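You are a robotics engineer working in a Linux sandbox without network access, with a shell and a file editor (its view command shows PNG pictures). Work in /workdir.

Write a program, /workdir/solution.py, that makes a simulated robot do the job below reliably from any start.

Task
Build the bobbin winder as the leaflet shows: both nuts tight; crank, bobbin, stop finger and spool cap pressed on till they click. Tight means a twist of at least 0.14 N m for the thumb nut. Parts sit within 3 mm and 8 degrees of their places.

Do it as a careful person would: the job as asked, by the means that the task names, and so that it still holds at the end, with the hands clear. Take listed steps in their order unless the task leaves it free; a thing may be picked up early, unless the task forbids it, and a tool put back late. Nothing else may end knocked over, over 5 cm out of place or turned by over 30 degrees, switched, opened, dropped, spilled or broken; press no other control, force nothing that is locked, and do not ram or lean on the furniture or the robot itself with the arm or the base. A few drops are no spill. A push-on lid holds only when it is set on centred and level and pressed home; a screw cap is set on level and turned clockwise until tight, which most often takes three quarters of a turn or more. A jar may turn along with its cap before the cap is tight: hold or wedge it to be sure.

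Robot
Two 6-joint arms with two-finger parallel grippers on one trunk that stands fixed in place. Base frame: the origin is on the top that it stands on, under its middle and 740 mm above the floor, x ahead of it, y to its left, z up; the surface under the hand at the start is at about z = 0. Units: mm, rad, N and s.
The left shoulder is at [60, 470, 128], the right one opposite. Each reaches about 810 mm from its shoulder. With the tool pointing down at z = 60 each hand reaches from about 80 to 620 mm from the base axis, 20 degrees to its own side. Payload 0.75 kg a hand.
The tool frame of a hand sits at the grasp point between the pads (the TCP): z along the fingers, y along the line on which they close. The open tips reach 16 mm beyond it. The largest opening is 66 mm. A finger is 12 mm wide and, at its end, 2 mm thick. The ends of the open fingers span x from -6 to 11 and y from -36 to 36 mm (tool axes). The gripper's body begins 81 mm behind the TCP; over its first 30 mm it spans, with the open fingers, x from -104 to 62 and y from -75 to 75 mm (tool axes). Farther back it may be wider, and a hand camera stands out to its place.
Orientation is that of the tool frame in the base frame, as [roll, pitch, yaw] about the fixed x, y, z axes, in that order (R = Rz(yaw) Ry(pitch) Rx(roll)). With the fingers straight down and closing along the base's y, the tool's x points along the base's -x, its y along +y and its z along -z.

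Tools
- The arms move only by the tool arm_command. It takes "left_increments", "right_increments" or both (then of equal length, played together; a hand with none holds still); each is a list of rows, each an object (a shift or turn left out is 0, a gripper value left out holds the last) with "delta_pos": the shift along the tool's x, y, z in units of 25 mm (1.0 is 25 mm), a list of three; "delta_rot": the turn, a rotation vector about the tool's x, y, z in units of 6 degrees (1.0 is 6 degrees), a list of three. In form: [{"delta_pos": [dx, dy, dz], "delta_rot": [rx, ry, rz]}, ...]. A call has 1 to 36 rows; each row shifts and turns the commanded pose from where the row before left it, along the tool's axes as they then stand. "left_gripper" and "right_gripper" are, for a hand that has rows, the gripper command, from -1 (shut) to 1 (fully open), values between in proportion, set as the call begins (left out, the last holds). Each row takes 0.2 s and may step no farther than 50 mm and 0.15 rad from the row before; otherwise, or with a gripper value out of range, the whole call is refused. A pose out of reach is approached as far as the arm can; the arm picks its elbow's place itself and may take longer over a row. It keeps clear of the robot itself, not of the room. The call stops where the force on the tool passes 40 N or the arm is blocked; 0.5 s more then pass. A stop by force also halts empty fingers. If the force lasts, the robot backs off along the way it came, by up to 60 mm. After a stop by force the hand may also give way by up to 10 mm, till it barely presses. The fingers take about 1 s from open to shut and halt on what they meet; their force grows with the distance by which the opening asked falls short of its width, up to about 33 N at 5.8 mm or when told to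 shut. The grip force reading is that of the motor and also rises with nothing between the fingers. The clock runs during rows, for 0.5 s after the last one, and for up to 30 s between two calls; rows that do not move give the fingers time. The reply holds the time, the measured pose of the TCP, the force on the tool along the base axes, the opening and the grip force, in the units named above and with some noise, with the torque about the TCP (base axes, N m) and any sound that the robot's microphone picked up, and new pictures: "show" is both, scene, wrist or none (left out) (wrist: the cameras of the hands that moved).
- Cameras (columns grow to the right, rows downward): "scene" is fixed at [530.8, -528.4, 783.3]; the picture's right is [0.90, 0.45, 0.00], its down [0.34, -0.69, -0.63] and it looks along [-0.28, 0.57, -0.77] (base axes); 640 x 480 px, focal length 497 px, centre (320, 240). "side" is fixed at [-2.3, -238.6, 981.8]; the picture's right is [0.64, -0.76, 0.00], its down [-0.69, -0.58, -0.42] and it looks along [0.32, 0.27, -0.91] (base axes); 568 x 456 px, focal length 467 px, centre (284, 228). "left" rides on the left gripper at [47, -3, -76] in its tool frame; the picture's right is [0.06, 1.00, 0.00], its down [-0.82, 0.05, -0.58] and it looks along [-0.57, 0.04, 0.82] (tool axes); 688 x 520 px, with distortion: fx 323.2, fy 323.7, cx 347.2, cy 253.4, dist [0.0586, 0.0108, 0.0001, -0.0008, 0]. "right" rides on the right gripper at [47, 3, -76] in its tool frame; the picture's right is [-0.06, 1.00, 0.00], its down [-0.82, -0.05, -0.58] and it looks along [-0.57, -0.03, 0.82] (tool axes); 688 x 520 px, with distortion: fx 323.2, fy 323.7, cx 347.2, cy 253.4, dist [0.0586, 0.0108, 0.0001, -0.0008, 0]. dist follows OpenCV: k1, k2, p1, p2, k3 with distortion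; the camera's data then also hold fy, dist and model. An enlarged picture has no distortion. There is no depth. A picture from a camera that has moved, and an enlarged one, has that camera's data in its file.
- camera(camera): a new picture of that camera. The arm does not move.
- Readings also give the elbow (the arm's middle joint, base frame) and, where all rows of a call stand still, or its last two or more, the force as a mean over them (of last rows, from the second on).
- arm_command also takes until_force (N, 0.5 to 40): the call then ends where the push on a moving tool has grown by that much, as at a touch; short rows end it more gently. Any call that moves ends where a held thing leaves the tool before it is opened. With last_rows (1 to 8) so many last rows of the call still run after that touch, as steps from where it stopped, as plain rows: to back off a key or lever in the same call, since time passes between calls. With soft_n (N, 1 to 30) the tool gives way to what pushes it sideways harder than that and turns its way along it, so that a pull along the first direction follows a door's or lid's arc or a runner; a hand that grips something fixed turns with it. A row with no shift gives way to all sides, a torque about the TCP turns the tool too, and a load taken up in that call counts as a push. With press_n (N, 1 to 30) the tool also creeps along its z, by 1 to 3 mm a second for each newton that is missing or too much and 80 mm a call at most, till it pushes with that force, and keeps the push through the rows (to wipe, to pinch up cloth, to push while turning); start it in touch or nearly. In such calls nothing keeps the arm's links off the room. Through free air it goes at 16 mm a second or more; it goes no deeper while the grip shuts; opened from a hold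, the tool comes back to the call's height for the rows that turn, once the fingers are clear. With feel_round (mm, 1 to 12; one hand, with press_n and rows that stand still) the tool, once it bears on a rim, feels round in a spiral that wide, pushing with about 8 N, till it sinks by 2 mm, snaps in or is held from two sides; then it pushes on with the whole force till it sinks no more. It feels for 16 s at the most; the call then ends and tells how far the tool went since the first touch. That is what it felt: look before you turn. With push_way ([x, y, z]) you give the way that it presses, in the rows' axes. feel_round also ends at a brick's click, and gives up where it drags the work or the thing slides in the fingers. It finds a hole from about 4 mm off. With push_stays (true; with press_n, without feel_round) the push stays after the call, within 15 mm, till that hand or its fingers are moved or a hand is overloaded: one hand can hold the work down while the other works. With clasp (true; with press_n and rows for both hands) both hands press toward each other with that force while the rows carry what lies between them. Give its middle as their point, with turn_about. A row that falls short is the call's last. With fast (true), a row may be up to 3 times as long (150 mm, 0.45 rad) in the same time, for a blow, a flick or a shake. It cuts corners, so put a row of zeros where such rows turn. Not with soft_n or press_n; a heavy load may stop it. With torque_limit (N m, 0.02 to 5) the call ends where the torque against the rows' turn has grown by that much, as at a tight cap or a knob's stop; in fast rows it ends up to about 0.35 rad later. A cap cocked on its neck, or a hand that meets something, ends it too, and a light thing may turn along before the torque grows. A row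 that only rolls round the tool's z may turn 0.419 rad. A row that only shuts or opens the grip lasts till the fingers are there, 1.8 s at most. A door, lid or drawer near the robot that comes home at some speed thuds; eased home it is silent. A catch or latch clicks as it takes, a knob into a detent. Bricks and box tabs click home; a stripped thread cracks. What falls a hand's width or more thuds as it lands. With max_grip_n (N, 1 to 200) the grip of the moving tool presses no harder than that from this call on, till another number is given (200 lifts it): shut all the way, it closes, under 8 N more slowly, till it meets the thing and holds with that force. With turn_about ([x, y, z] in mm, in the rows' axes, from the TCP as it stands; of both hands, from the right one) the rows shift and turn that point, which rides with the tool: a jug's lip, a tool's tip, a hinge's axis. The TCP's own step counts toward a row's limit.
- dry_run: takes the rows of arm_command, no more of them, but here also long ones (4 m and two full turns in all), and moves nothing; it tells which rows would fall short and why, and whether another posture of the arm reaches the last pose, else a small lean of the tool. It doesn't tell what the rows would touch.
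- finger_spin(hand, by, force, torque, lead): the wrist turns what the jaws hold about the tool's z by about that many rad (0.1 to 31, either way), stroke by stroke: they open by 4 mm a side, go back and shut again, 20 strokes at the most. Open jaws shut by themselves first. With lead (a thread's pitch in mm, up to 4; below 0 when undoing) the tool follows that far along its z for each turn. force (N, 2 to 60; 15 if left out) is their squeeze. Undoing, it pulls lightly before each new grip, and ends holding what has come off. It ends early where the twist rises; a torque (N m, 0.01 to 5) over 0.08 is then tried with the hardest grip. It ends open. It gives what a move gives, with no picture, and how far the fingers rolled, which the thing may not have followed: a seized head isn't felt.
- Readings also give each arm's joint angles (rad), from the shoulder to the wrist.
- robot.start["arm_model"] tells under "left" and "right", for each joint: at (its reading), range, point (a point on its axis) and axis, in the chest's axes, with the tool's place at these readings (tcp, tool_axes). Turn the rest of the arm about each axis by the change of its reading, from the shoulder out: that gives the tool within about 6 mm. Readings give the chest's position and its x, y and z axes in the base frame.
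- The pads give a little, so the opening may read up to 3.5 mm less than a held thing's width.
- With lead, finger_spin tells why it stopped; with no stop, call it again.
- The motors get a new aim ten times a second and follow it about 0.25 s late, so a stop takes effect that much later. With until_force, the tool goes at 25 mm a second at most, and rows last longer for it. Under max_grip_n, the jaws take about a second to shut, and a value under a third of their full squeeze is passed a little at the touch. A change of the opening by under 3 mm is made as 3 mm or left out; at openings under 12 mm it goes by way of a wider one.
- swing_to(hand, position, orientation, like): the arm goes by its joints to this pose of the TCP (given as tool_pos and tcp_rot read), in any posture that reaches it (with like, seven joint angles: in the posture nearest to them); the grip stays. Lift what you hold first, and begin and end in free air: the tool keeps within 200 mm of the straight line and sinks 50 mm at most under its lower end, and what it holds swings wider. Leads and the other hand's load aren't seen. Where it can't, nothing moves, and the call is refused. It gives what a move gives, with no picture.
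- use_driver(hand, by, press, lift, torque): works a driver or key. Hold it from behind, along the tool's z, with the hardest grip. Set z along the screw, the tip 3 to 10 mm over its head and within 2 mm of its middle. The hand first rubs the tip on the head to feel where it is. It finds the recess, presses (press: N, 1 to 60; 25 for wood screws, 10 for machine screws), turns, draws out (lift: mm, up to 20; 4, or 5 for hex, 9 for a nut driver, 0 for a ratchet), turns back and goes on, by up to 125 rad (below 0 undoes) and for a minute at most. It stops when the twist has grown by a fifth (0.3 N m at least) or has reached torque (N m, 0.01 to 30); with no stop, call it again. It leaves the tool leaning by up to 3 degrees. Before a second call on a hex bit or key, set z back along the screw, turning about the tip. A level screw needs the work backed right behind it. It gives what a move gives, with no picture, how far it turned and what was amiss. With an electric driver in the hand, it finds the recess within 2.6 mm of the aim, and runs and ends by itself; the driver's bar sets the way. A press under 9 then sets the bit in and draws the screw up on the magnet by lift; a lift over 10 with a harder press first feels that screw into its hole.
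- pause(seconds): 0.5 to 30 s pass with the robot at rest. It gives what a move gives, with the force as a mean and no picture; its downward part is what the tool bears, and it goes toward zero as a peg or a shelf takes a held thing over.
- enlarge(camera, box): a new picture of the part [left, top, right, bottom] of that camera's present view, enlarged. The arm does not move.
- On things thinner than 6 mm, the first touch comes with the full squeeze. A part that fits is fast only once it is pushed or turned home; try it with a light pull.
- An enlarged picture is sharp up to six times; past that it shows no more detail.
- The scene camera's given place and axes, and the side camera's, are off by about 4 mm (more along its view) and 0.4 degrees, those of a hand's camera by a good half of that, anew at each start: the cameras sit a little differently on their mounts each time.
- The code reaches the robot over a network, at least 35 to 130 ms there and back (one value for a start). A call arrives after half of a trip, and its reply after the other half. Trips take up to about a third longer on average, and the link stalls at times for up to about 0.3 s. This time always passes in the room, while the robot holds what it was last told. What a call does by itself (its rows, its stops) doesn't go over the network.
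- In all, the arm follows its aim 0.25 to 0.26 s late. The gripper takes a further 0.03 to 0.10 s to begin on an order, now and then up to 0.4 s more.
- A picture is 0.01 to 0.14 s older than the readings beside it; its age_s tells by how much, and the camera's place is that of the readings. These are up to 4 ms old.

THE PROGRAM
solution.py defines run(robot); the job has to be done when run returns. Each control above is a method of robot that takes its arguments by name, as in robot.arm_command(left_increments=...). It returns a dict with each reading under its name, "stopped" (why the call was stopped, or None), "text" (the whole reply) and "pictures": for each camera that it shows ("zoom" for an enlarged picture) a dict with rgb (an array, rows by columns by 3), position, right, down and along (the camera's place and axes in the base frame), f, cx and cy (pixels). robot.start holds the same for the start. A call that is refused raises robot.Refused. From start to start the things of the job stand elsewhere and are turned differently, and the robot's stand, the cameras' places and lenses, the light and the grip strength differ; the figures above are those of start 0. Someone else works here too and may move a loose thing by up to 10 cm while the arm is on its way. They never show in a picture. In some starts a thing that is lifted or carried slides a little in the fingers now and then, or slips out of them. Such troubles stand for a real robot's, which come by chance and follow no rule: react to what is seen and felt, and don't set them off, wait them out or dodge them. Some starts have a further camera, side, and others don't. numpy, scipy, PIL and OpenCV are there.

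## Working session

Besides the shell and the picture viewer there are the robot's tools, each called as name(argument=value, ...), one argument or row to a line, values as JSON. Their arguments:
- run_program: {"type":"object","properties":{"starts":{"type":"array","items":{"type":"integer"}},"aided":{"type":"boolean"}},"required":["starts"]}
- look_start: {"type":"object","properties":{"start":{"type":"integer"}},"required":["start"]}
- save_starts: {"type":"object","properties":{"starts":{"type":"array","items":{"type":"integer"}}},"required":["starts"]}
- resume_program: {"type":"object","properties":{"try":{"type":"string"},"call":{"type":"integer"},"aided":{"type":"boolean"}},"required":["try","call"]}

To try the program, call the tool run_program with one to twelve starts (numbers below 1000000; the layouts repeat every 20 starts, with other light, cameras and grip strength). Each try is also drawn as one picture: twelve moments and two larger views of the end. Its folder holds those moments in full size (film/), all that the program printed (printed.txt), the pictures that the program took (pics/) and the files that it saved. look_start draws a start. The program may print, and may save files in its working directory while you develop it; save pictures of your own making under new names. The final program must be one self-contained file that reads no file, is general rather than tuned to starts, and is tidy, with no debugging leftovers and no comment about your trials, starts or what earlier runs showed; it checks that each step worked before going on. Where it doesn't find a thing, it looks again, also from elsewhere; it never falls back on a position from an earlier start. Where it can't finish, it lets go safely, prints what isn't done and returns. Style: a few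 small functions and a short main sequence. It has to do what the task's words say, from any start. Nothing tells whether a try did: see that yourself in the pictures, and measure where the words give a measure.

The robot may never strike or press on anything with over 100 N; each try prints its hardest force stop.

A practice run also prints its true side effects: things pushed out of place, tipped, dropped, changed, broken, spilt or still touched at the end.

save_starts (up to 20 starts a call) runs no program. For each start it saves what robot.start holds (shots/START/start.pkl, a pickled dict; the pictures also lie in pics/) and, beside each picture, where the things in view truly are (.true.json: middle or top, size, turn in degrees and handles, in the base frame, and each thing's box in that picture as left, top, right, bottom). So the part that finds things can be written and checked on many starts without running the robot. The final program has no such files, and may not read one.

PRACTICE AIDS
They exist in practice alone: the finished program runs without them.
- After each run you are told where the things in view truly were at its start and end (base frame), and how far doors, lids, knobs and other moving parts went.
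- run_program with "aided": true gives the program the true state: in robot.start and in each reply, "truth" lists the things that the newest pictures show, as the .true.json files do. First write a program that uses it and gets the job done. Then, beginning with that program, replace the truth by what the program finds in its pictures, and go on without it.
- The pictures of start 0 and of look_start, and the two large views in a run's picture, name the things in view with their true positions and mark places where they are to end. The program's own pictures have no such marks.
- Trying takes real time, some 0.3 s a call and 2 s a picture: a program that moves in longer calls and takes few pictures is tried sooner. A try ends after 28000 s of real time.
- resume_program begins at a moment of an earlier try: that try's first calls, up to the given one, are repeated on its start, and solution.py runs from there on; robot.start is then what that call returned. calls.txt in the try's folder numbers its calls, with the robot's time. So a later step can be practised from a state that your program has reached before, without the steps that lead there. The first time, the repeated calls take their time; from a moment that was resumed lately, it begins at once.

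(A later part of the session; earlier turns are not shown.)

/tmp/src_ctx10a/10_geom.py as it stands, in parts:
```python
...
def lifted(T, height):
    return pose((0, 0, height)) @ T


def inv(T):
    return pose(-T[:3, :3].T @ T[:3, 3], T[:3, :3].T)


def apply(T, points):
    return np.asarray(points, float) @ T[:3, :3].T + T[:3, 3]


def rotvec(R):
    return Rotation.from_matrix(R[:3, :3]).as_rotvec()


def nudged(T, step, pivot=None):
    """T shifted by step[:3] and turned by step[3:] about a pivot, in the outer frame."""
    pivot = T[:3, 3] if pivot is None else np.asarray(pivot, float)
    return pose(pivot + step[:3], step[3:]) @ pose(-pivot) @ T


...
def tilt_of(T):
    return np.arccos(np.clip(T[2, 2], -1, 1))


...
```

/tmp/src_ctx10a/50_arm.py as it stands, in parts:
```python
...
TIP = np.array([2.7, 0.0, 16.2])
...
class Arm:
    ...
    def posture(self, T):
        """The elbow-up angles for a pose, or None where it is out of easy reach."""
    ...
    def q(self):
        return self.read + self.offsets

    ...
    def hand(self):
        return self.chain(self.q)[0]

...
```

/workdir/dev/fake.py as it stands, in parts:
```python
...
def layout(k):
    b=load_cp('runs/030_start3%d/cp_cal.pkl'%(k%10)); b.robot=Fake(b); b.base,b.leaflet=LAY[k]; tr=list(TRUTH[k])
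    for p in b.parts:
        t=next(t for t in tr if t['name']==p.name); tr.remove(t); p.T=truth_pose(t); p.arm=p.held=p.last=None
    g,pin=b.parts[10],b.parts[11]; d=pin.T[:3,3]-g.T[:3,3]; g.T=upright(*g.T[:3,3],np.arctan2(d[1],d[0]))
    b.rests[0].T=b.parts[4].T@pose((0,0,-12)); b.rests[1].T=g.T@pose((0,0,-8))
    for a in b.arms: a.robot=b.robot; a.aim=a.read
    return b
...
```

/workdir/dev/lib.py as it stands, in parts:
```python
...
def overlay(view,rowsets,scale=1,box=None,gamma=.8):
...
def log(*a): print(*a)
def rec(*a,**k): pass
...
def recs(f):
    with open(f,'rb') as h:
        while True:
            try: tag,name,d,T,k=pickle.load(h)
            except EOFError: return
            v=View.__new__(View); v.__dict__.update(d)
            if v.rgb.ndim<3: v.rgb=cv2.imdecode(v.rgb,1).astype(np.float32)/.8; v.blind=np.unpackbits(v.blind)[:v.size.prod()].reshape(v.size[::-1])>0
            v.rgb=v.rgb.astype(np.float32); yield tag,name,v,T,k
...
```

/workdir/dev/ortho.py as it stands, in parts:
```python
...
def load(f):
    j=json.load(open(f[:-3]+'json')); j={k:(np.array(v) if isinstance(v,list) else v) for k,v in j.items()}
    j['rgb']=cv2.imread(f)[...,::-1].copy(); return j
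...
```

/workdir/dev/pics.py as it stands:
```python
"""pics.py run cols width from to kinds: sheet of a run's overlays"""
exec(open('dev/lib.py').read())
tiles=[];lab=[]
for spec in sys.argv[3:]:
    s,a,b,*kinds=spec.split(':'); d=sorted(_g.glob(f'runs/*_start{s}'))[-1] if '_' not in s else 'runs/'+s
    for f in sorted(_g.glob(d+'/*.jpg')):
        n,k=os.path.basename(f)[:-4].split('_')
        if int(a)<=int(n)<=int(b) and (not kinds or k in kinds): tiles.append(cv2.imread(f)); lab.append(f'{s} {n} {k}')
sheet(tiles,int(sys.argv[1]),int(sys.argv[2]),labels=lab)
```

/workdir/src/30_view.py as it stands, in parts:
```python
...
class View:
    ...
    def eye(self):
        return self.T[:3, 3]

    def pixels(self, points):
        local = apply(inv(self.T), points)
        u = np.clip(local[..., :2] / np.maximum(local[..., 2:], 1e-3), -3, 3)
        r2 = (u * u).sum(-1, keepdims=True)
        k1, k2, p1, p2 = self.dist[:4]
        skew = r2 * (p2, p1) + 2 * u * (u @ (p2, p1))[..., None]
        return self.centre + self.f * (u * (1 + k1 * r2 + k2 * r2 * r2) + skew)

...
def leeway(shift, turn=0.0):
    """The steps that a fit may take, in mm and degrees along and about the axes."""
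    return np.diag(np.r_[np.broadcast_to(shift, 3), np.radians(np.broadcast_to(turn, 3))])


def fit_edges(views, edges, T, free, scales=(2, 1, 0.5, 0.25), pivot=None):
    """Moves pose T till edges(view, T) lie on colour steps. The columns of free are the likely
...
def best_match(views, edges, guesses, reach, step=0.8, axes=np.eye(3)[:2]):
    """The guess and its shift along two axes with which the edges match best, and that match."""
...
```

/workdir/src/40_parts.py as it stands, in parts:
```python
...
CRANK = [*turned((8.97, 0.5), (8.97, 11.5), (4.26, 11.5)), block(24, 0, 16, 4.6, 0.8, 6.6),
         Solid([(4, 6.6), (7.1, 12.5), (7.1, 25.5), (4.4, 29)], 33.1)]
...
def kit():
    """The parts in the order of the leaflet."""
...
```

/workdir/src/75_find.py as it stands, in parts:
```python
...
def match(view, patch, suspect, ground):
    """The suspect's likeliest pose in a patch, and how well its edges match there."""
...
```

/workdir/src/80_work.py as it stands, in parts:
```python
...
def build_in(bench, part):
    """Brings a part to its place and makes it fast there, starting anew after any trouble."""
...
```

View /tmp/m.png

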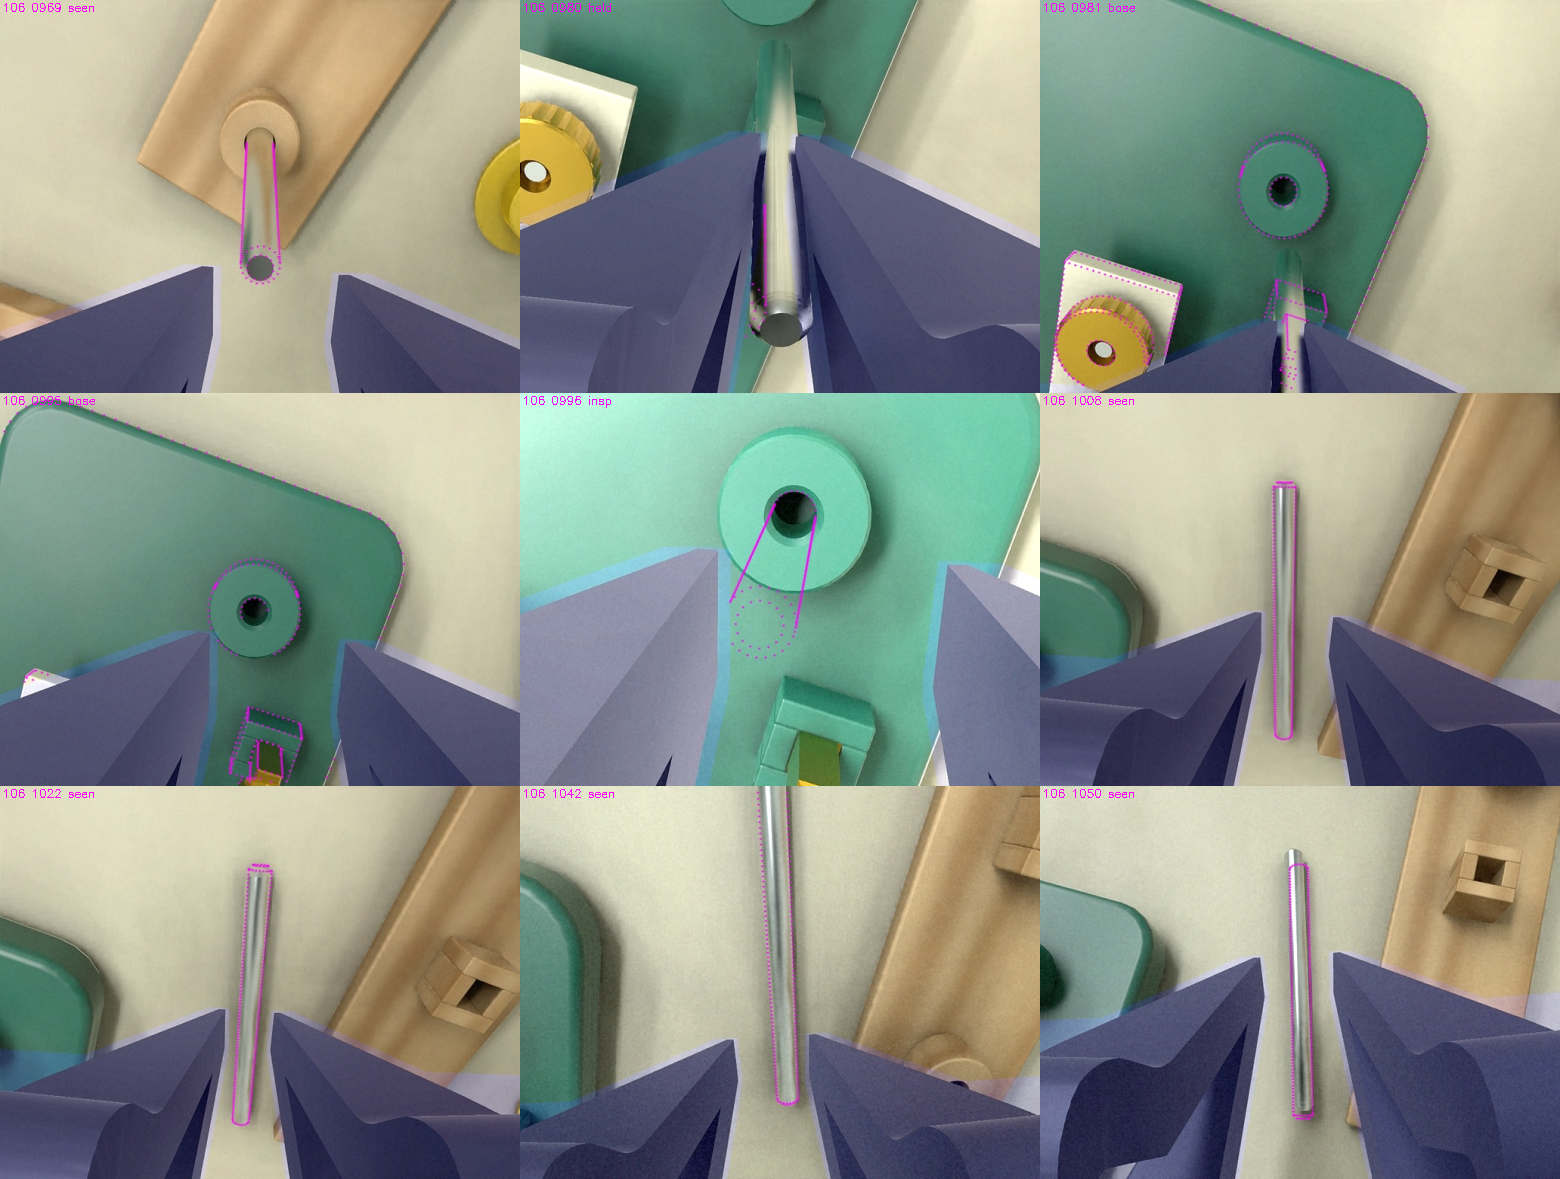

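```bash
cd /workdir; python3 - <<'E'
import glob,re
n=0
for f in sorted(glob.glob('runs/0[3-5]*_start*/log.txt')):
    name=None
    for l in open(f):
        if l.startswith('PLAN'): name=re.match(r'PLAN (.*?) (left|right)',l).group(1)
        m=re.match(r'  held (\d+) \[(.*?)\] tilt (\S+) share (\S+) (\S+) pinch \[(.*?)\]',l)
        if m:
            n+=1
            g=[float(x) for x in m.group(2).split()]; k,s=float(m.group(4)),float(m.group(5)); p=[float(x) for x in m.group(6).split()]
            if s>k+0.025 and (max(map(abs,g[:3]))>2 or max(map(abs,g[3:]))>4) or abs(p[1])>1.2: print(f[5:-8],name,m.group(1),g,k,s,p)
print(n)
E
cat dev/lib.py | head -60
```

```text
031_start40 crank 863 [0.07, -1.63, -2.73, 1.69, -4.34, 0.12] 0.61 0.58 [-3.59, -1.23, 16.08]
039_start83 thread guide 797 [-1.2, 0.03, -2.55, 0.12, -1.91, 0.17] 0.72 0.84 [3.3, 0.07, 9.66]
039_start84 rubber tyre 367 [-2.58, 0.01, -3.98, 0.31, -17.89, -0.05] 0.5 0.81 [2.18, 0.04, 6.33]
040_start62 drive wheel 108 [0.1, 0.05, 6.85, -0.34, -0.2, 0.0] 0.49 0.81 [3.68, -0.08, 17.78]
040_start63 thumb nut 296 [1.64, 0.0, -0.63, 0.09, 8.87, 0.01] 0.8 0.88 [2.67, 0.01, 11.61]
041_start83 drive wheel 245 [3.66, -0.32, -6.05, 0.76, -1.68, 0.04] 0.49 0.8 [9.23, 0.01, 6.13]
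046_start85 thumb nut 163 [0.39, -0.26, -0.43, -0.31, 6.65, -0.02] 0.77 0.81 [1.94, -0.22, 22.3]
047_start88 crank 899 [-0.24, -0.02, 3.08, 0.57, -10.93, -1.76] 0.54 0.61 [4.72, 0.03, 14.6]
047_start93 crank 667 [-1.32, -0.34, 3.05, 1.79, -9.51, 6.2] 0.57 0.66 [3.15, -0.06, 14.23]
051_start101 bobbin 712 [-3.53, -0.07, -0.14, -0.02, -4.3, 0.0] 0.76 0.79 [-2.34, -0.08, 17.34]
051_start106 spool pin 980 [-15.66, -3.77, -5.27, -0.71, -13.81, 0.07] 0.79 0.83 [-0.07, -4.42, 6.09]
051_start108 crank 840 [-1.53, 0.86, 15.84, -7.47, -15.76, -0.6] 0.27 0.38 [3.84, 0.47, 18.12]
1331
import glob as _g, sys, pickle, os, time
for _f in sorted(_g.glob('/workdir/src/*.py')): exec(compile(open(_f).read(),_f,'exec'))
np.set_printoptions(precision=2, suppress=True, linewidth=200)
DEG=np.array([1,1,1,57.3,57.3,57.3])
def overlay(view,rowsets,scale=1,box=None,gamma=.8):
    im=(255*np.clip(view.rgb/190,0,1)**gamma).astype(np.uint8)[...,::-1].copy()
    im[view.blind,0]=np.minimum(im[view.blind,0].astype(int)+50,255)
    o=np.zeros(2)
    if box is not None: im=im[max(box[1],0):box[3],max(box[0],0):box[2]]; o=np.maximum(box[:2],0)
    im=cv2.resize(im,None,fx=scale,fy=scale,interpolation=cv2.INTER_CUBIC)
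    for rows,col in zip(rowsets,[(255,0,255),(0,255,255),(255,255,0),(0,0,255)]*9):
        for p in view.pixels(rows[:,:3]): cv2.circle(im,tuple((((p-o+.5)*scale-.5)*16).astype(int)),11,col,-1,cv2.LINE_AA,4)
    return im

def log(*a): print(*a)
def rec(*a,**k): pass
def save(*a,**k): pass
JL=[]; SIGHTS=[]
def recs(f):
    with open(f,'rb') as h:
        while True:
            try: tag,name,d,T,k=pickle.load(h)
            except EOFError: return
            v=View.__new__(View); v.__dict__.update(d)
            if v.rgb.ndim<3: v.rgb=cv2.imdecode(v.rgb,1).astype(np.float32)/.8; v.blind=np.unpackbits(v.blind)[:v.size.prod()].reshape(v.size[::-1])>0
            v.rgb=v.rgb.astype(np.float32); yield tag,name,v,T,k
TRUTH=pickle.load(open('/workdir/dev/truth20.pkl','rb'))
def load_cp(path):
    class U(pickle.Unpickler):
        def find_class(s,m,n): return globals()[n] if m=='devmod' else super().find_class(m,n)
    b=U(open(path,'rb')).load()[0]
    for p,new in zip(b.parts,kit()): p.__dict__.update({k:v for k,v in new.__dict__.items() if k not in('T','fitted','moves','rest')})
    for r,sh in zip(b.rests,(PLATE_REST,PIN_REST)): r.shape=sh
    for a in b.arms: a.spin=np.sign(a.axes[5]@a.tool[:3,2]); a.adrift=False
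    return b
def sheet(tiles,cols,w=172,out='/tmp/m.png',labels=None):
    h=w*520//688; tiles=[cv2.resize(t,(w,h),interpolation=cv2.INTER_AREA) for t in tiles]
    for t,l in zip(tiles,labels or []): cv2.putText(t,str(l),(2,11),0,.38,(255,0,255),1)
    while len(tiles)%cols: tiles.append(tiles[0]*0)
    cv2.imwrite(out,np.vstack([np.hstack(tiles[i:i+cols]) for i in range(0,len(tiles),cols)]))
VERBOSE=0
```

```bash
cd /workdir; awk '/CHECKPOINT 7/{f=1} /CHECKPOINT 8/{f=0} f' runs/051_start108/log.txt | cut -c1-180; python3 dev/pics.py 3 520 108:820:900:seen:held:insp; ls runs/0[3-5]*/rec.pkl | wc -l; du -sh runs; df -h /workdir | tail -1
```

```text
CHECKPOINT 7 817 clock 1284.3 21:07:04 cpu 171
   dry 818 every row is in reach
   dry 819 every row is in reach
   dry 820 right hand would fall short: row 4 (row 4: the arm would meet the robot's body; short by 2
   dry 821 right hand would fall short: row 4 (row 4: the arm would meet the robot's body; short by 2
PLAN crank right 821 [ 260.   -300.      9.33] yaw 76 76 lean 90
  seen 828 [-0.62  2.17 -1.11  2.72  1.4   1.07] score 0.60 share 0.70
  grasp [-0.9   1.47 -1.5  -0.28  0.5   0.45] width 13.2
  held 840 [ -1.53   0.86  15.84  -7.47 -15.76  -0.6 ] tilt 72.4 share 0.27 0.38 pinch [ 3.84  0.47 18.12]
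  set down [ 2.71  4.23  5.62  0.71 -0.73  0.41] [-1.3 -0.3  8.2]
PLAN crank right 848 [ 240.  -280.    -0.5] yaw 71 180 lean 43
  seen 853 [ 1.3   3.08 -0.94 -2.67  0.76  0.99] score 0.65 share 0.69
  grasp [ 0.34  2.41  2.75  0.63 -0.22 -0.15] width 13.2
  held 865 [ 0.6  -0.35 -0.5   0.93 -1.84  0.18] tilt 2.0 share 0.75 0.75 pinch [ 3.37 -0.16 16.44]
  set down [-0.39 -1.15  0.3   0.03  0.    0.24] [-2.3 -1.4 15.8]
   dry 875 every row is in reach
PLAN crank right 875 seated yaw 90 90 lean -0
  seen 880 [ 1.6   0.42  0.35 -0.65 -0.38  0.58] score 0.68 share 0.60
  grasp [-0.82  1.58  0.76  0.29 -0.3   0.44] width 16.8
  held 891 [ 0.18  0.04 -0.57 -0.15  0.13 -1.05] tilt 0.4 share 0.66 0.66 pinch [ 4.51  0.   11.4 ]
  base 892 [ 0.02  0.14 -0.29  0.15 -0.31  0.17] share 0.76
  mate drive wheel [0.11 0.02 0.01] share 0.83
   engage True 902 [-0.68 -0.96 -3.12 -0.58  0.29 -0.03] F [ 1.  -0.4  3.5] w 16.8
   down lead 8.0 903 [ 0.5   0.3  -6.81  0.11  0.09  0.03] F [ 0.1  2.7 14.7] w 16.8
  base 910 [-0.06  0.23 -0.19  0.2  -0.42  0.01] share 0.77
  inspect 911 [ 0.34  0.1   1.11 -0.88 -0.07  0.31] score 0.69 share 0.60
      press z 70.3 [ 1.1 -0.7 14.8] [ -0.8  -10.77  -7.95  -3.36  -3.62   1.12] 11.8
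   call 919 arm_command | clock: 1438.0 / right joints allow a turn about the tool's z of: [3.142, -2.793] / heard: snap
      press z 69.4 [ 2.2  3.4 26.1] [ -0.92 -22.04 -12.79  -5.38  -7.85   0.92] 11.8
  base 925 [-0.08  0.16 -0.52  0.27 -0.36  0.09] share 0.76
  inspect 926 [ 0.07 -0.18 -0.11 -0.97  1.04 -0.6 ] score 0.69 share 0.63
105
19G	runs
/dev/vda        252G   21G   61G  26% /
```

View /tmp/m.png

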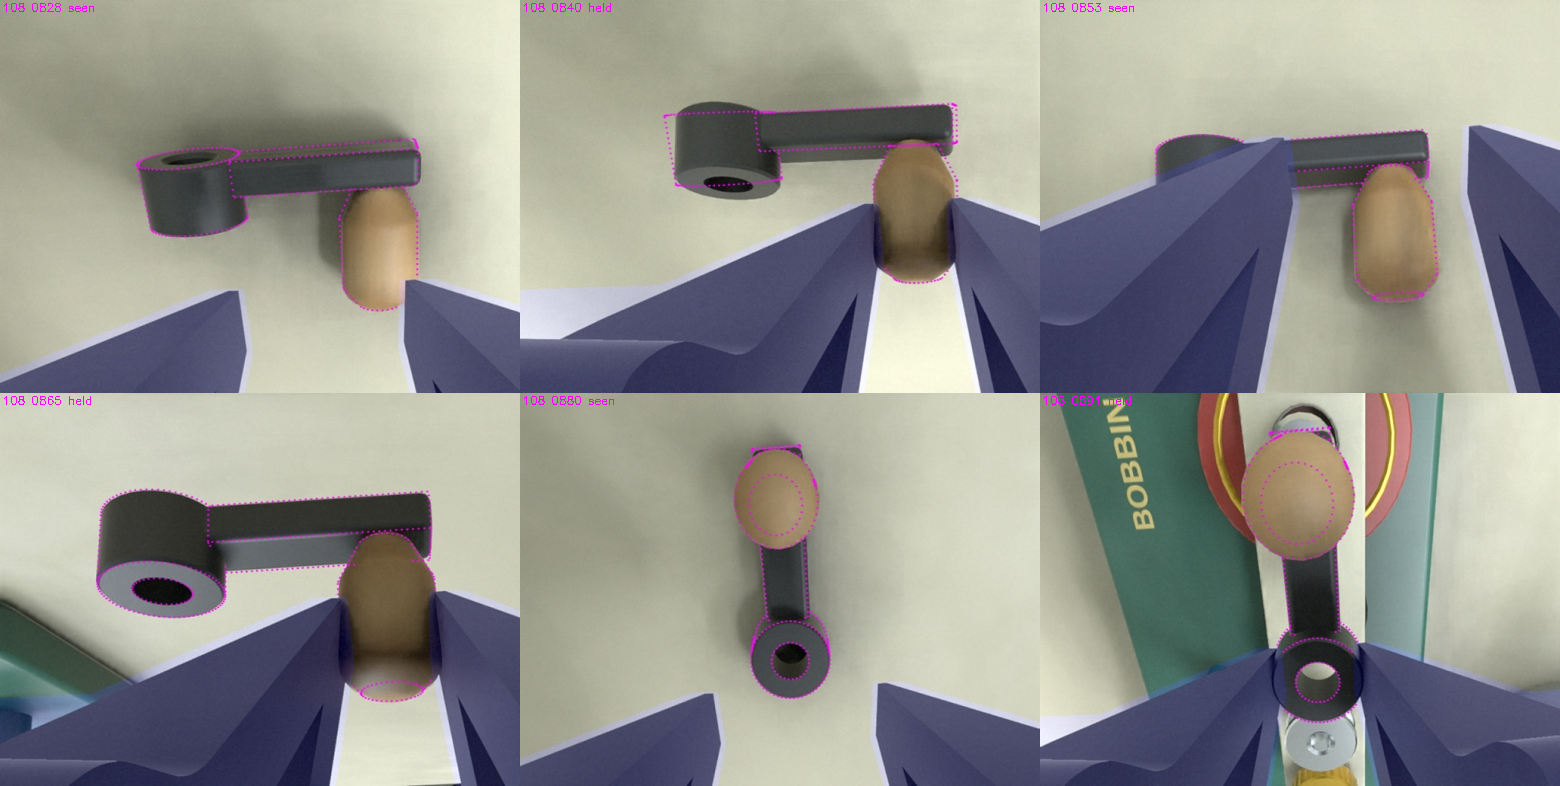

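```bash
cd /workdir; export OMP_NUM_THREADS=1; cat > dev/t_held.py <<'E'
exec(open('dev/lib.py').read())
P={p.name:p for p in kit()}
files=sorted(_g.glob('runs/0[3-5]*/rec.pkl'))[int(sys.argv[1])::2]
out=[]
for f in files:
    for i,(tag,name,view,old,k) in enumerate(recs(f)):
        if tag!='held' or 'guess' not in k: continue
        part=P[name]; hand=k['hand']; T=k['guess']; axes=hand[:3,:3]; pinch=apply(hand,TIP-(0,0,5))
        edges=lambda view,T:view.edges(part.shape,T,0.4)
        free=np.kron(np.eye(2),axes)@leeway((1,0.5,0.7),1.5 if part.yaws else (0.5,1.5,0))
        swings=[nudged(T,np.r_[y*axes[:,1],turn*axes[:,1]],pinch) for y in (0,) for turn in np.linspace(-0.64,0.64,17)]
        kept,slid=(fit_edges([view],edges,g,free,(1,0.5,0.25,0.12),pinch) for g in (T,best_match([view],edges,swings,7,0.6,axes.T[::2])[0]))
        H=inv(hand)
        out.append((f,i,name,H@old,H@T,H@kept.T,H@slid.T,kept.share,kept.count,slid.share,slid.count))
pickle.dump(out,open(f'/tmp/held{sys.argv[1]}.pkl','wb'))
E
(timeout 1500 python3 -W ignore dev/t_held.py 0 & timeout 1500 python3 -W ignore dev/t_held.py 1; wait); ls -la /tmp/held?.pkl
```

```text
-rw-r--r-- 1 agent agent 515592 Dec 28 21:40 /tmp/held0.pkl
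-rw-r--r-- 1 agent agent 469044 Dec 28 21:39 /tmp/held1.pkl
```

```bash
cd /workdir; cat > /tmp/an.py <<'E'
exec(open('dev/lib.py').read())
R=pickle.load(open('/tmp/held0.pkl','rb'))+pickle.load(open('/tmp/held1.pkl','rb'))
print(len(R))
pin=TIP-(0,0,5)
def d(A,B):
    D=A@inv(B); return np.r_[apply(D,pin)-pin,rotvec(D)*57.3]
for f,i,name,old,T,kept,slid,ks,kc,ss,sc in R:
    new=slid if ss>ks+0.03 else kept
    a,b=d(new,old),d(new,T)
    if norm(a[:3])>1 or norm(a[3:])>3 or norm(b[:3])>3 or norm(b[3:])>6:
        print(f[5:-8],i,name,'old',d(old,T).round(1),'new',b.round(1),'share %.2f %.2f count %.0f %.0f'%(ks,ss,kc,sc))
E
python3 -W ignore /tmp/an.py
```

```text
1331
031_start40 49 crank old [ 1.7 -1.  -2.   1.7 -4.3  0.1] new [ 0.6  0.2  0.   6.1 -2.8  1.6] share 0.67 0.57 count 440 353
037_start11 159 felt pad old [ 1.4 -0.1 -0.9 -0.5 -4.9  0. ] new [  1.7  -0.1  -0.9  -0.3 -11.6   0. ] share 0.73 0.76 count 275 280
038_start58 76 thread guide old [-1.5 -0.2 -0.3 -0.2 -4.6  2.6] new [-1.2  0.   0.2  0.2 -5.8 -0.7] share 0.85 0.80 count 182 171
039_start84 146 rubber tyre old [ -0.5   0.   -3.9   0.3 -17.9  -0. ] new [ -0.6   0.   -3.9   0.3 -18.2  -0.1] share 0.50 0.81 count 329 536
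040_start62 44 drive wheel old [ 0.2 -0.1  6.8 -0.3 -0.2  0. ] new [ 0.2 -0.1  6.8 -0.3 -0.2 -0. ] share 0.49 0.81 count 819 1424
040_start62 50 rubber tyre old [ 1.2 -0.1  3.3 -0.   0.5 -0. ] new [ 1.2 -0.1  3.3 -0.   0.5 -0. ] share 0.77 0.77 count 521 528
041_start84 1048 thread spool old [ 0.3  0.6  0.9 -0.   0.3  0. ] new [ 1.8  0.3 -1.1 -0.6 -3.   0. ] share 0.56 0.66 count 458 537
046_start85 40 thumb nut old [ 0.  -0.3  0.1 -0.3  6.6 -0. ] new [-0.1 -0.2  0.2 -0.1  7.1 -0. ] share 0.77 0.81 count 353 391
047_start88 74 crank old [ -0.2  -0.5   2.7   0.4 -10.9   0.5] new [ -0.6  -0.6   2.7   1.4 -16.8   0.7] share 0.54 0.72 count 257 418
047_start88 88 felt pad old [-0.2  0.   4.1 -0.   1.   0. ] new [-0.2  0.   4.  -0.   1.1 -0. ] share 0.76 0.65 count 289 247
051_start101 64 bobbin old [-2.7 -0.1 -0.  -0.  -4.3 -0. ] new [  3.4   0.   -5.6   0.1 -27.7  -0. ] share 0.76 0.79 count 386 277
031_start45 82 crank old [ 0.3 -0.3 -0.7  0.4 -2.  -1. ] new [-0.1 -0.2  0.6  2.6 -1.6 -0.4] share 0.74 0.73 count 451 442
039_start83 195 thread guide old [-0.3  0.1 -2.6  0.1 -1.9  0.2] new [ 1.2 -0.1 -5.3  0.1 -3.1  0.5] share 0.72 0.84 count 165 160
040_start63 61 thumb nut old [-0.   0.  -0.5  0.1  8.9  0. ] new [-0.1  0.  -0.4  0.1  8.7  0. ] share 0.79 0.88 count 265 292
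040_start75 63 crank old [-0.2  0.1  0.1 -0.5  0.3  0.9] new [  3.9  -0.3   6.9  -1.8 -26.2   3.4] share 0.49 0.57 count 192 160
041_start83 104 drive wheel old [ 4.5  0.1 -6.1  0.8 -1.7  0. ] new [ 4.5  0.1 -6.3  0.8 -1.8  0. ] share 0.49 0.81 count 850 1353
047_start93 52 crank old [-1.7 -0.   2.8  2.4 -9.4 -0.7] new [-1.5 -0.1  2.6  2.7 -8.6 -0.8] share 0.57 0.68 count 264 361
051_start106 76 spool pin old [ -3.   -4.4  -3.9  -0.7 -13.8   0.1] new [ 0.6  0.1 -1.  -0.3  0.1  0. ] share 0.79 0.80 count 217 221
051_start108 62 crank old [ -0.7   0.7   5.9  -0.6 -15.7   0.4] new [ -0.5   0.2   5.8   3.4 -36.8   2.6] share 0.27 0.72 count 181 556
```

```bash
cd /workdir; sed -i 's/new=slid if ss>ks+0.03 else kept/new=slid if ss>ks+0.03 and sc>1.05*kc else kept/' /tmp/an.py; python3 -W ignore /tmp/an.py; cat >> /tmp/an.py <<'E'
print('weak:')
for f,i,name,old,T,kept,slid,ks,kc,ss,sc in R:
    if max(ks,ss)<0.56: print(f[5:-8],i,name,'%.2f %.2f'%(ks,ss))
E
python3 -W ignore /tmp/an.py | sed -n '/weak/,$p' | head -30
```

```text
1331
031_start40 49 crank old [ 1.7 -1.  -2.   1.7 -4.3  0.1] new [ 0.6  0.2  0.   6.1 -2.8  1.6] share 0.67 0.57 count 440 353
038_start58 76 thread guide old [-1.5 -0.2 -0.3 -0.2 -4.6  2.6] new [-1.2  0.   0.2  0.2 -5.8 -0.7] share 0.85 0.80 count 182 171
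039_start84 146 rubber tyre old [ -0.5   0.   -3.9   0.3 -17.9  -0. ] new [ -0.6   0.   -3.9   0.3 -18.2  -0.1] share 0.50 0.81 count 329 536
040_start62 44 drive wheel old [ 0.2 -0.1  6.8 -0.3 -0.2  0. ] new [ 0.2 -0.1  6.8 -0.3 -0.2 -0. ] share 0.49 0.81 count 819 1424
040_start62 50 rubber tyre old [ 1.2 -0.1  3.3 -0.   0.5 -0. ] new [ 1.2 -0.1  3.3 -0.   0.5 -0. ] share 0.77 0.77 count 521 528
041_start84 1048 thread spool old [ 0.3  0.6  0.9 -0.   0.3  0. ] new [ 1.8  0.3 -1.1 -0.6 -3.   0. ] share 0.56 0.66 count 458 537
046_start85 40 thumb nut old [ 0.  -0.3  0.1 -0.3  6.6 -0. ] new [-0.1 -0.2  0.2 -0.1  7.1 -0. ] share 0.77 0.81 count 353 391
047_start88 74 crank old [ -0.2  -0.5   2.7   0.4 -10.9   0.5] new [ -0.6  -0.6   2.7   1.4 -16.8   0.7] share 0.54 0.72 count 257 418
047_start88 88 felt pad old [-0.2  0.   4.1 -0.   1.   0. ] new [-0.2  0.   4.  -0.   1.1 -0. ] share 0.76 0.65 count 289 247
031_start45 82 crank old [ 0.3 -0.3 -0.7  0.4 -2.  -1. ] new [-0.1 -0.2  0.6  2.6 -1.6 -0.4] share 0.74 0.73 count 451 442
039_start83 195 thread guide old [-0.3  0.1 -2.6  0.1 -1.9  0.2] new [-1.   0.1 -0.   0.3  3.6 -1. ] share 0.72 0.84 count 165 160
040_start63 61 thumb nut old [-0.   0.  -0.5  0.1  8.9  0. ] new [-0.1  0.  -0.4  0.1  8.7  0. ] share 0.79 0.88 count 265 292
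041_start83 104 drive wheel old [ 4.5  0.1 -6.1  0.8 -1.7  0. ] new [ 4.5  0.1 -6.3  0.8 -1.8  0. ] share 0.49 0.81 count 850 1353
047_start93 52 crank old [-1.7 -0.   2.8  2.4 -9.4 -0.7] new [-1.5 -0.1  2.6  2.7 -8.6 -0.8] share 0.57 0.68 count 264 361
051_start106 76 spool pin old [ -3.   -4.4  -3.9  -0.7 -13.8   0.1] new [ 0.6  0.1 -1.  -0.3  0.1  0. ] share 0.79 0.80 count 217 221
051_start108 62 crank old [ -0.7   0.7   5.9  -0.6 -15.7   0.4] new [ -0.5   0.2   5.8   3.4 -36.8   2.6] share 0.27 0.72 count 181 556
weak:
031_start44 77 stop finger 0.52 0.44
048_start87 47 idler hub 0.53 0.52
051_start103 65 crank 0.55 0.55
039_start83 182 crank 0.56 0.55
```

```bash
cd /workdir; sed -i 's/new=slid if ss>ks+0.03 and sc>1.05\*kc else kept/new=slid if ss*sc>1.1*ks*kc and ss>ks else kept/' /tmp/an.py; python3 -W ignore /tmp/an.py | sed '/weak/,$d' > /tmp/a1; sed -i 's/ and ss>ks else kept/ else kept/' /tmp/an.py; python3 -W ignore /tmp/an.py | sed '/weak/,$d' > /tmp/a2; cut -c1-150 /tmp/a1; diff /tmp/a1 /tmp/a2
```

```text
1331
031_start40 49 crank old [ 1.7 -1.  -2.   1.7 -4.3  0.1] new [ 0.6  0.2  0.   6.1 -2.8  1.6] share 0.67 0.57 count 440 353
037_start11 152 spool pin old [ 0.1 -0.1  0.1  0.1 -1.4 -0. ] new [ 7.1 -0.2 -6.3 -0.6 18.7 -0.1] share 0.87 0.87 count 190 404
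038_start58 76 thread guide old [-1.5 -0.2 -0.3 -0.2 -4.6  2.6] new [-1.2  0.   0.2  0.2 -5.8 -0.7] share 0.85 0.80 count 182 171
039_start84 146 rubber tyre old [ -0.5   0.   -3.9   0.3 -17.9  -0. ] new [ -0.6   0.   -3.9   0.3 -18.2  -0.1] share 0.50 0.81 count 329 536
040_start62 44 drive wheel old [ 0.2 -0.1  6.8 -0.3 -0.2  0. ] new [ 0.2 -0.1  6.8 -0.3 -0.2 -0. ] share 0.49 0.81 count 819 1424
040_start62 50 rubber tyre old [ 1.2 -0.1  3.3 -0.   0.5 -0. ] new [ 1.2 -0.1  3.3 -0.   0.5 -0. ] share 0.77 0.77 count 521 528
041_start84 1048 thread spool old [ 0.3  0.6  0.9 -0.   0.3  0. ] new [ 1.8  0.3 -1.1 -0.6 -3.   0. ] share 0.56 0.66 count 458 537
046_start85 40 thumb nut old [ 0.  -0.3  0.1 -0.3  6.6 -0. ] new [-0.1 -0.2  0.2 -0.1  7.1 -0. ] share 0.77 0.81 count 353 391
047_start88 74 crank old [ -0.2  -0.5   2.7   0.4 -10.9   0.5] new [ -0.6  -0.6   2.7   1.4 -16.8   0.7] share 0.54 0.72 count 257 418
047_start88 88 felt pad old [-0.2  0.   4.1 -0.   1.   0. ] new [-0.2  0.   4.  -0.   1.1 -0. ] share 0.76 0.65 count 289 247
031_start45 82 crank old [ 0.3 -0.3 -0.7  0.4 -2.  -1. ] new [-0.1 -0.2  0.6  2.6 -1.6 -0.4] share 0.74 0.73 count 451 442
039_start83 195 thread guide old [-0.3  0.1 -2.6  0.1 -1.9  0.2] new [ 1.2 -0.1 -5.3  0.1 -3.1  0.5] share 0.72 0.84 count 165 160
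040_start63 61 thumb nut old [-0.   0.  -0.5  0.1  8.9  0. ] new [-0.1  0.  -0.4  0.1  8.7  0. ] share 0.79 0.88 count 265 292
041_start83 104 drive wheel old [ 4.5  0.1 -6.1  0.8 -1.7  0. ] new [ 4.5  0.1 -6.3  0.8 -1.8  0. ] share 0.49 0.81 count 850 1353
047_start93 52 crank old [-1.7 -0.   2.8  2.4 -9.4 -0.7] new [-1.5 -0.1  2.6  2.7 -8.6 -0.8] share 0.57 0.68 count 264 361
051_start106 76 spool pin old [ -3.   -4.4  -3.9  -0.7 -13.8   0.1] new [ 0.6  0.1 -1.  -0.3  0.1  0. ] share 0.79 0.80 count 217 221
051_start108 62 crank old [ -0.7   0.7   5.9  -0.6 -15.7   0.4] new [ -0.5   0.2   5.8   3.4 -36.8   2.6] share 0.27 0.72 count 181 556
11a12
> 047_start92 78 thread guide old [-0.3 -0.1 -0.6 -0.5 -1.2  0.5] new [-2.1 -0.1  2.5 -0.6  0.1  1.5] share 0.82 0.79 count 157 189
```

```bash
cd /workdir; cat dev/t_plan.py; cat dev/stats.py; sed -n 860,875p runs/051_start107/trace.txt | cut -c1-220
```

```text
"""random displacements of each part by up to 100 mm: is there a plan?"""
__name__='x'
exec(open('dev/fake.py').read())
rng=np.random.default_rng(int(sys.argv[1])); bad=n=0
def log(*a): pass
for k in map(int,sys.argv[2:]):
  for rep in range(2):
    b=layout(k)
    for p in b.parts:
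        T0=p.T
        if not p.rest:
            R=Relief(b.things(p),12)
            for _ in range(50):
                a=rng.uniform(0,6.3); T=nudged(T0,np.r_[np.array([np.cos(a),np.sin(a),0])*rng.uniform(60,100),0,0,rng.uniform(-.5,.5)])
                if R.depth(apply(T,p.points)*(1,1,0))<=0 and -30<T[0,3]<520 and abs(T[1,3])<560: p.T=T; break
        at=p.T[:2,3].round(); n+=1
        try:
            import io,contextlib
            with contextlib.redirect_stdout(io.StringIO()) as o: build_in(b,p)
            if o.getvalue(): print(k,at,o.getvalue().split('\n')[0])
        except Failure as e: print(k,'FAIL',at,e,o.getvalue().split('\n')[0],flush=True); bad+=1; p.fitted=True; p.arm=None
print(bad,'of',n)
import sys,re,glob,numpy as np,collections
np.set_printoptions(precision=2,suppress=True,linewidth=200)
S=collections.defaultdict(lambda:collections.defaultdict(list))
for pat in sys.argv[1:]:
  for f in glob.glob(f'/workdir/runs/{pat}_*/log.txt'):
    name=None
    for l in open(f):
        w=l.split()
        if not w: continue
        if w[0]=='PLAN': name=re.match(r'PLAN (.*?) (left|right)',l)[1]
        m=re.search(r'\[([^\]]*)\]',l)
        if w[0] in('seen','grasp','inspect','held','base') and name:
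            v=np.array(m[1].split(),float); rest=[float(x) for x in re.findall(r'-?\d+\.\d+',l[m.end():].split('pinch')[0])]
            S[w[0]][name].append(np.r_[v,rest])
q=lambda a:np.percentile(a,[0,10,50,90,100])
for n in S['seen']:
    a,g,i,h=(np.array(S[k][n]) for k in('seen','grasp','inspect','held'))
    print('%-13s'%n,len(a),'seen',q(a[:,6])[:3],q(a[:,7])[:3],'gz',q(g[:,2]).round(1),'gxy %.1f'%np.hypot(*g[:,:2].T).max(),'w',q(g[:,6])[::2].round(1),'insp',q(i[:,6])[:3],q(i[:,7])[:3])
864 arm_command {'right_increments': 2} [296.3, 48.0, 68.5] [1.148, 0.969, 0.0, 0.539, -0.016, 1.689, 1.203] [9.7, 21.8, 3.0] [-0.19, 0.17, 0.01] 12.8
865 arm_command {'right_increments': 1} [296.4, 48.1, 68.5] [1.148, 0.965, 0.0, 0.545, -0.016, 1.686, 1.204] [4.0, 9.9, 5.7] [-0.35, 0.13, 0.09] 12.8
866 arm_command {'right_increments': 1, 'max_grip_n': 200, 'right_gripper': -0.24242424242424243} [297.6, 49.9, 68.3] [1.148, 0.967, 0.0, 0.541, -0.016, 1.676, 1.206] [-4.8, -8.8, -2.2] [0.24, -0.08, -0.02] 24.8
867 arm_command {'right_increments': 1} [298.0, 50.1, 71.0] [1.147, 0.969, 0.0, 0.529, -0.016, 1.684, 1.206] [-7.0, -15.6, -3.5] [0.25, -0.04, 0.02] 24.8
868 arm_command {'right_increments': 7} [299.4, 49.7, 97.4] [1.145, 1.045, 0.0, 0.291, -0.017, 1.85, 1.215] [-4.8, -10.1, -0.8] [0.16, -0.17, -0.02] 24.8
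869 swing_to {'hand': 'right'} [299.2, 49.2, 89.6] [1.145, 1.073, 0.0, 0.262, -0.017, 1.868, 1.215] [2.5, 7.0, -0.8] [-0.21, 0.05, -0.04] 24.8
870 arm_command {'right_increments': 1, 'show': 'wrist'} [299.1, 49.2, 78.8] [1.145, 1.056, 0.0, 0.333, -0.016, 1.822, 1.215] [5.9, 14.2, -0.1] [-0.22, 0.04, -0.04] 24.8
871 enlarge {'camera': 'right'}
872 enlarge {'camera': 'right'}
873 arm_command {'right_increments': 1, 'max_grip_n': 200, 'right_gripper': -0.7436363636363637} [299.3, 48.9, 80.9] [1.143, 1.058, 0.0, 0.325, -0.016, 1.829, 1.215] [-2.2, -5.5, -4.3] [0.19, -0.09, 0.01] 7.6
874 arm_command {'right_increments': 1} [297.5, 43.3, 77.2] [1.143, 1.04, 0.0, 0.372, -0.017, 1.827, 1.215] [3.5, 5.4, -0.8] [0.18, -0.08, 0.02] 7.6
875 arm_command {'right_increments': 6} [295.0, 38.3, 97.1] [1.143, 1.031, 0.0, 0.323, -0.016, 1.894, 1.216] [-4.3, -9.4, -0.9] [0.21, -0.05, 0.02] 7.6
876 arm_command {'right_increments': 1, 'max_grip_n': 200, 'right_gripper': -0.24242424242424243} [295.0, 38.2, 95.2] [1.143, 1.065, 0.0, 0.264, -0.017, 1.927, 1.216] [-4.1, -6.4, 0.0] [0.19, -0.13, 0.0] 24.6
877 swing_to {'hand': 'right'} [294.5, 37.0, 96.7] [1.143, 1.075, 0.0, 0.237, -0.017, 1.948, 1.216] [-0.5, 0.2, -0.4] [-0.2, 0.05, -0.01] 24.6
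878 arm_command {'right_increments': 1, 'show': 'wrist'} [294.8, 38.1, 103.4] [1.143, 1.063, 0.0, 0.239, -0.016, 1.943, 1.216] [-2.7, -5.3, 0.3] [0.17, -0.13, -0.03] 24.6
879 enlarge {'camera': 'right'}
```

```bash
cd /workdir; export OMP_NUM_THREADS=1; cat dev/fake.py; cat > dev/t_elbow.py <<'E'
"""elbow angles at the picks and puts of all layouts"""
__name__='x'
exec(open('dev/fake.py').read())
def log(*a): pass
_cp=choose_plan
def choose_plan(b,p):
    pl=_cp(b,p); a=pl.arm
    G=(b.base@pl.goal if pl.seated else pl.goal)@pl.grasp
    e=[(lambda q:q[2] if q is not None else 0)(a.posture(T)) for T in(p.T@pl.grasp,lifted(p.T@pl.grasp,45),G,lifted(G,p.lead+30 if pl.seated else 45))]
    if min(e)<0.65 or not pl.seated and p.shape is not CRANK: print(k,p.name,a.side,'seat' if pl.seated else 'stage',np.array(e),'lean %.0f'%(180-tilt_of(pl.grasp)*57.3),flush=True)
    return pl
for k in map(int,sys.argv[1:]):
    b=layout(k)
    for p in b.parts: build_in(b,p)
E
(python3 -W ignore dev/t_elbow.py 0 1 2 3 4 5 6 7 8 9 > /tmp/e0 2>&1 & python3 -W ignore dev/t_elbow.py 10 11 12 13 14 15 16 17 18 19 > /tmp/e1 2>&1; wait); cat /tmp/e0 /tmp/e1
```

```text
"""Smoke test: runs solution.py's code on a kinematic stand-in with the pictures' results made up."""
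exec(open('dev/lib.py').read())
exec(open('dev/hooks.py').read().split('def log')[0])
import builtins
def checkpoint(*a,**k): pass
class Fake:
    Refused=KeyError
    def __init__(s,b): s.start=pickle.load(open('shots/0/start.pkl','rb')); s.b=b; s.T={a.side:inv(a.root)@a.chain(a.read)[0] for a in b.arms}; s.w=dict(left=66,right=66); s.q={a.side:a.read for a in b.arms}; s.n=0; s.clock=0; s.text=''
    def out(s,stopped=None):
        s.n+=1; o=dict(stopped=stopped,text=s.text,pictures=dict(s.start['pictures'])); s.text=''
        for a in s.b.arms:
            T=s.T[a.side]; s.q[a.side]=a.solve(a.root@T,s.q[a.side])
            o.update({a.side+k:v for k,v in{'_width':s.w[a.side],'_ft_force':[0,0,0],'_ft_torque':[0,0,.3],'_tcp_rot':Rotation.from_matrix(T[:3,:3]).as_euler('xyz'),'_tool_pos':T[:3,3],'_joint angles':np.insert(s.q[a.side],2,0)}.items()})
        return o
    def arm_command(s,**k):
        for a in s.b.arms:
            for r in k.get(a.side+'_increments',[]):
                s.T[a.side]=s.T[a.side]@pose(np.array(r.get('delta_pos',(0,0,0)))*25,np.array(r['delta_rot'])*np.radians(6)); s.q[a.side]=a.solve(a.root@s.T[a.side],s.q[a.side]); s.clock+=.2
            if a.side+'_gripper' in k:
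                s.w[a.side]=(k[a.side+'_gripper']+1)*33
                if s.w[a.side]<1: s.w[a.side]=next((p.hold.width-1 for p in s.b.parts if p.arm is a),0)
        s.clock+=.5
        return s.out('torque' if 'torque_limit' in k else None)
    def dry_run(s,**k): return dict(text='')
    def swing_to(s,hand,position,orientation,like): s.T[hand]=pose(position,Rotation.from_euler('xyz',orientation).as_matrix()); return s.out()
Arm.lag=lambda s,q,way: np.zeros(6)
Arm.look=lambda s: s.rest()
_press=Arm.press
def press(s,f): s.clicked=True
Arm.press=press
def sight_part(*a): pass
def sight_held(*a): pass
def sight_base(b,*a): return b.base,None
def sight_mate(*a): return np.eye(4)
def sight_seated(b,arm,p): return b.base@p.seat,np.zeros(6)
def log(*a):
    if a[0] in('TROUBLE',) or a[0]=='PLAN' and (not isinstance(a[4],str) or not a[5].endswith(('lean 0','lean -0'))): print('   ',*a)
exec('def truth_pose'+open('dev/hooks.py').read().split('def truth_pose')[1].split('JL=')[0])
LAY=pickle.load(open('dev/layouts.pkl','rb'))
def layout(k):
    b=load_cp('runs/030_start3%d/cp_cal.pkl'%(k%10)); b.robot=Fake(b); b.base,b.leaflet=LAY[k]; tr=list(TRUTH[k])
    for p in b.parts:
        t=next(t for t in tr if t['name']==p.name); tr.remove(t); p.T=truth_pose(t); p.arm=p.held=p.last=None
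    g,pin=b.parts[10],b.parts[11]; d=pin.T[:3,3]-g.T[:3,3]; g.T=upright(*g.T[:3,3],np.arctan2(d[1],d[0]))
    b.rests[0].T=b.parts[4].T@pose((0,0,-12)); b.rests[1].T=g.T@pose((0,0,-8))
    for a in b.arms: a.robot=b.robot; a.aim=a.read
    return b
if __name__=='__main__':
  for k in map(int,sys.argv[1:]):
    b=layout(k); t=time.time(); print('layout',k,b.base[:2,3])
    try:
        for p in b.parts: build_in(b,p)
    except Failure as e: print('FAIL',e)
    try: [withdraw(b,a) for a in b.arms]
    except Trouble as e: print('WITHDRAW',e)
    print('  calls',b.robot.n,'clock %.0f'%b.robot.clock,'cpu %.0f'%(time.time()-t),flush=True)
1 thumb nut right stage [1.31 1.25 1.03 0.95] lean -0
1 bobbin right seat [0.59 0.41 1.1  1.  ] lean 9
1 stop finger right seat [2.01 1.95 0.64 0.44] lean -0
1 spool cap right stage [2.05 1.99 1.05 0.98] lean -0
2 spindle left stage [2.03 1.97 1.1  1.03] lean -0
3 idler hub left seat [1.01 0.93 0.68 0.44] lean -0
3 spool cap right seat [1.67 1.61 0.79 0.6 ] lean -0
4 thumb nut right stage [2.74 2.64 2.32 2.26] lean 5
5 idler hub left seat [2.39 2.32 0.7  0.49] lean -0
5 rubber tyre left seat [1.15 1.08 0.71 0.57] lean -0
5 bridge plate right seat [0.76 0.64 1.68 1.59] lean -0
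7 thumb nut right stage [1.85 1.8  1.02 0.95] lean -0
7 stop finger right seat [2.72 2.63 0.72 0.57] lean 9
7 spool cap left seat [0.61 0.44 1.92 1.83] lean 17
8 thumb nut right stage [2.77 2.67 2.27 2.21] lean 5
10 thumb nut right stage [2.05 1.99 1.03 0.96] lean -0
10 stop finger right seat [2.04 1.98 0.65 0.46] lean -0
10 spool cap left seat [0.64 0.5  1.93 1.84] lean 17
11 thumb nut right seat [2.28 2.22 0.66 0.46] lean -0
11 spool cap left seat [0.74 0.63 2.02 1.94] lean 17
12 idler hub left seat [0.86 0.76 0.67 0.43] lean -0
12 rubber tyre left seat [1.81 1.75 0.68 0.53] lean -0
12 spool cap right seat [2.5  2.43 0.82 0.64] lean -0
13 idler hub right seat [0.7  0.56 1.49 1.4 ] lean -0
14 stop finger right stage [1.52 1.46 0.83 0.73] lean 5
16 thumb nut right stage [2.24 2.18 1.12 1.05] lean -0
16 stop finger left seat [0.64 0.49 1.7  1.63] lean 9
16 spool cap right stage [1.39 1.33 1.11 1.04] lean -0
17 thumb nut right stage [1.72 1.67 1.1  1.03] lean -0
17 crank right stage [0.62 0.44 1.35 1.29] lean 90
17 spool cap right stage [1.3  1.24 1.09 1.02] lean -0
19 bridge plate left seat [0.7  0.56 1.29 1.19] lean -0
19 thumb nut right stage [0.88 0.79 1.78 1.73] lean 17
19 thumb nut left seat [0.59 0.39 1.62 1.55] lean -0
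19 stop finger right seat [1.91 1.86 0.67 0.5 ] lean -0
19 spool cap right stage [2.41 2.35 1.03 0.95] lean -0
```

```bash
cd /workdir; cat > /tmp/z.py <<'E'
exec(open('dev/lib.py').read())
tiles=[]
for tag,name,v,T,k in recs('runs/051_start106/rec.pkl'):
    if name=='spool pin' and tag=='seen' and tilt_of(T)>1 and len(tiles)<8:
        for z in(0,82):
            c=v.pixels(apply(T,(0,0,z))).astype(int)
            im=overlay(v,[],6,np.r_[c-32,c+32])
            if im.size: tiles.append(cv2.resize(im,(384,384)))
cv2.imwrite('/tmp/m.png',np.vstack([np.hstack(tiles[0::2]),np.hstack(tiles[1::2])]))
E
sed -i 's/if im.size: /if 1: /; s/c=v.pixels(apply(T,(0,0,z))).astype(int)/c=np.clip(v.pixels(apply(T,(0,0,z))).astype(int),32,v.size-33)/' /tmp/z.py; python3 -W ignore /tmp/z.py
```

```text
(no output)
```

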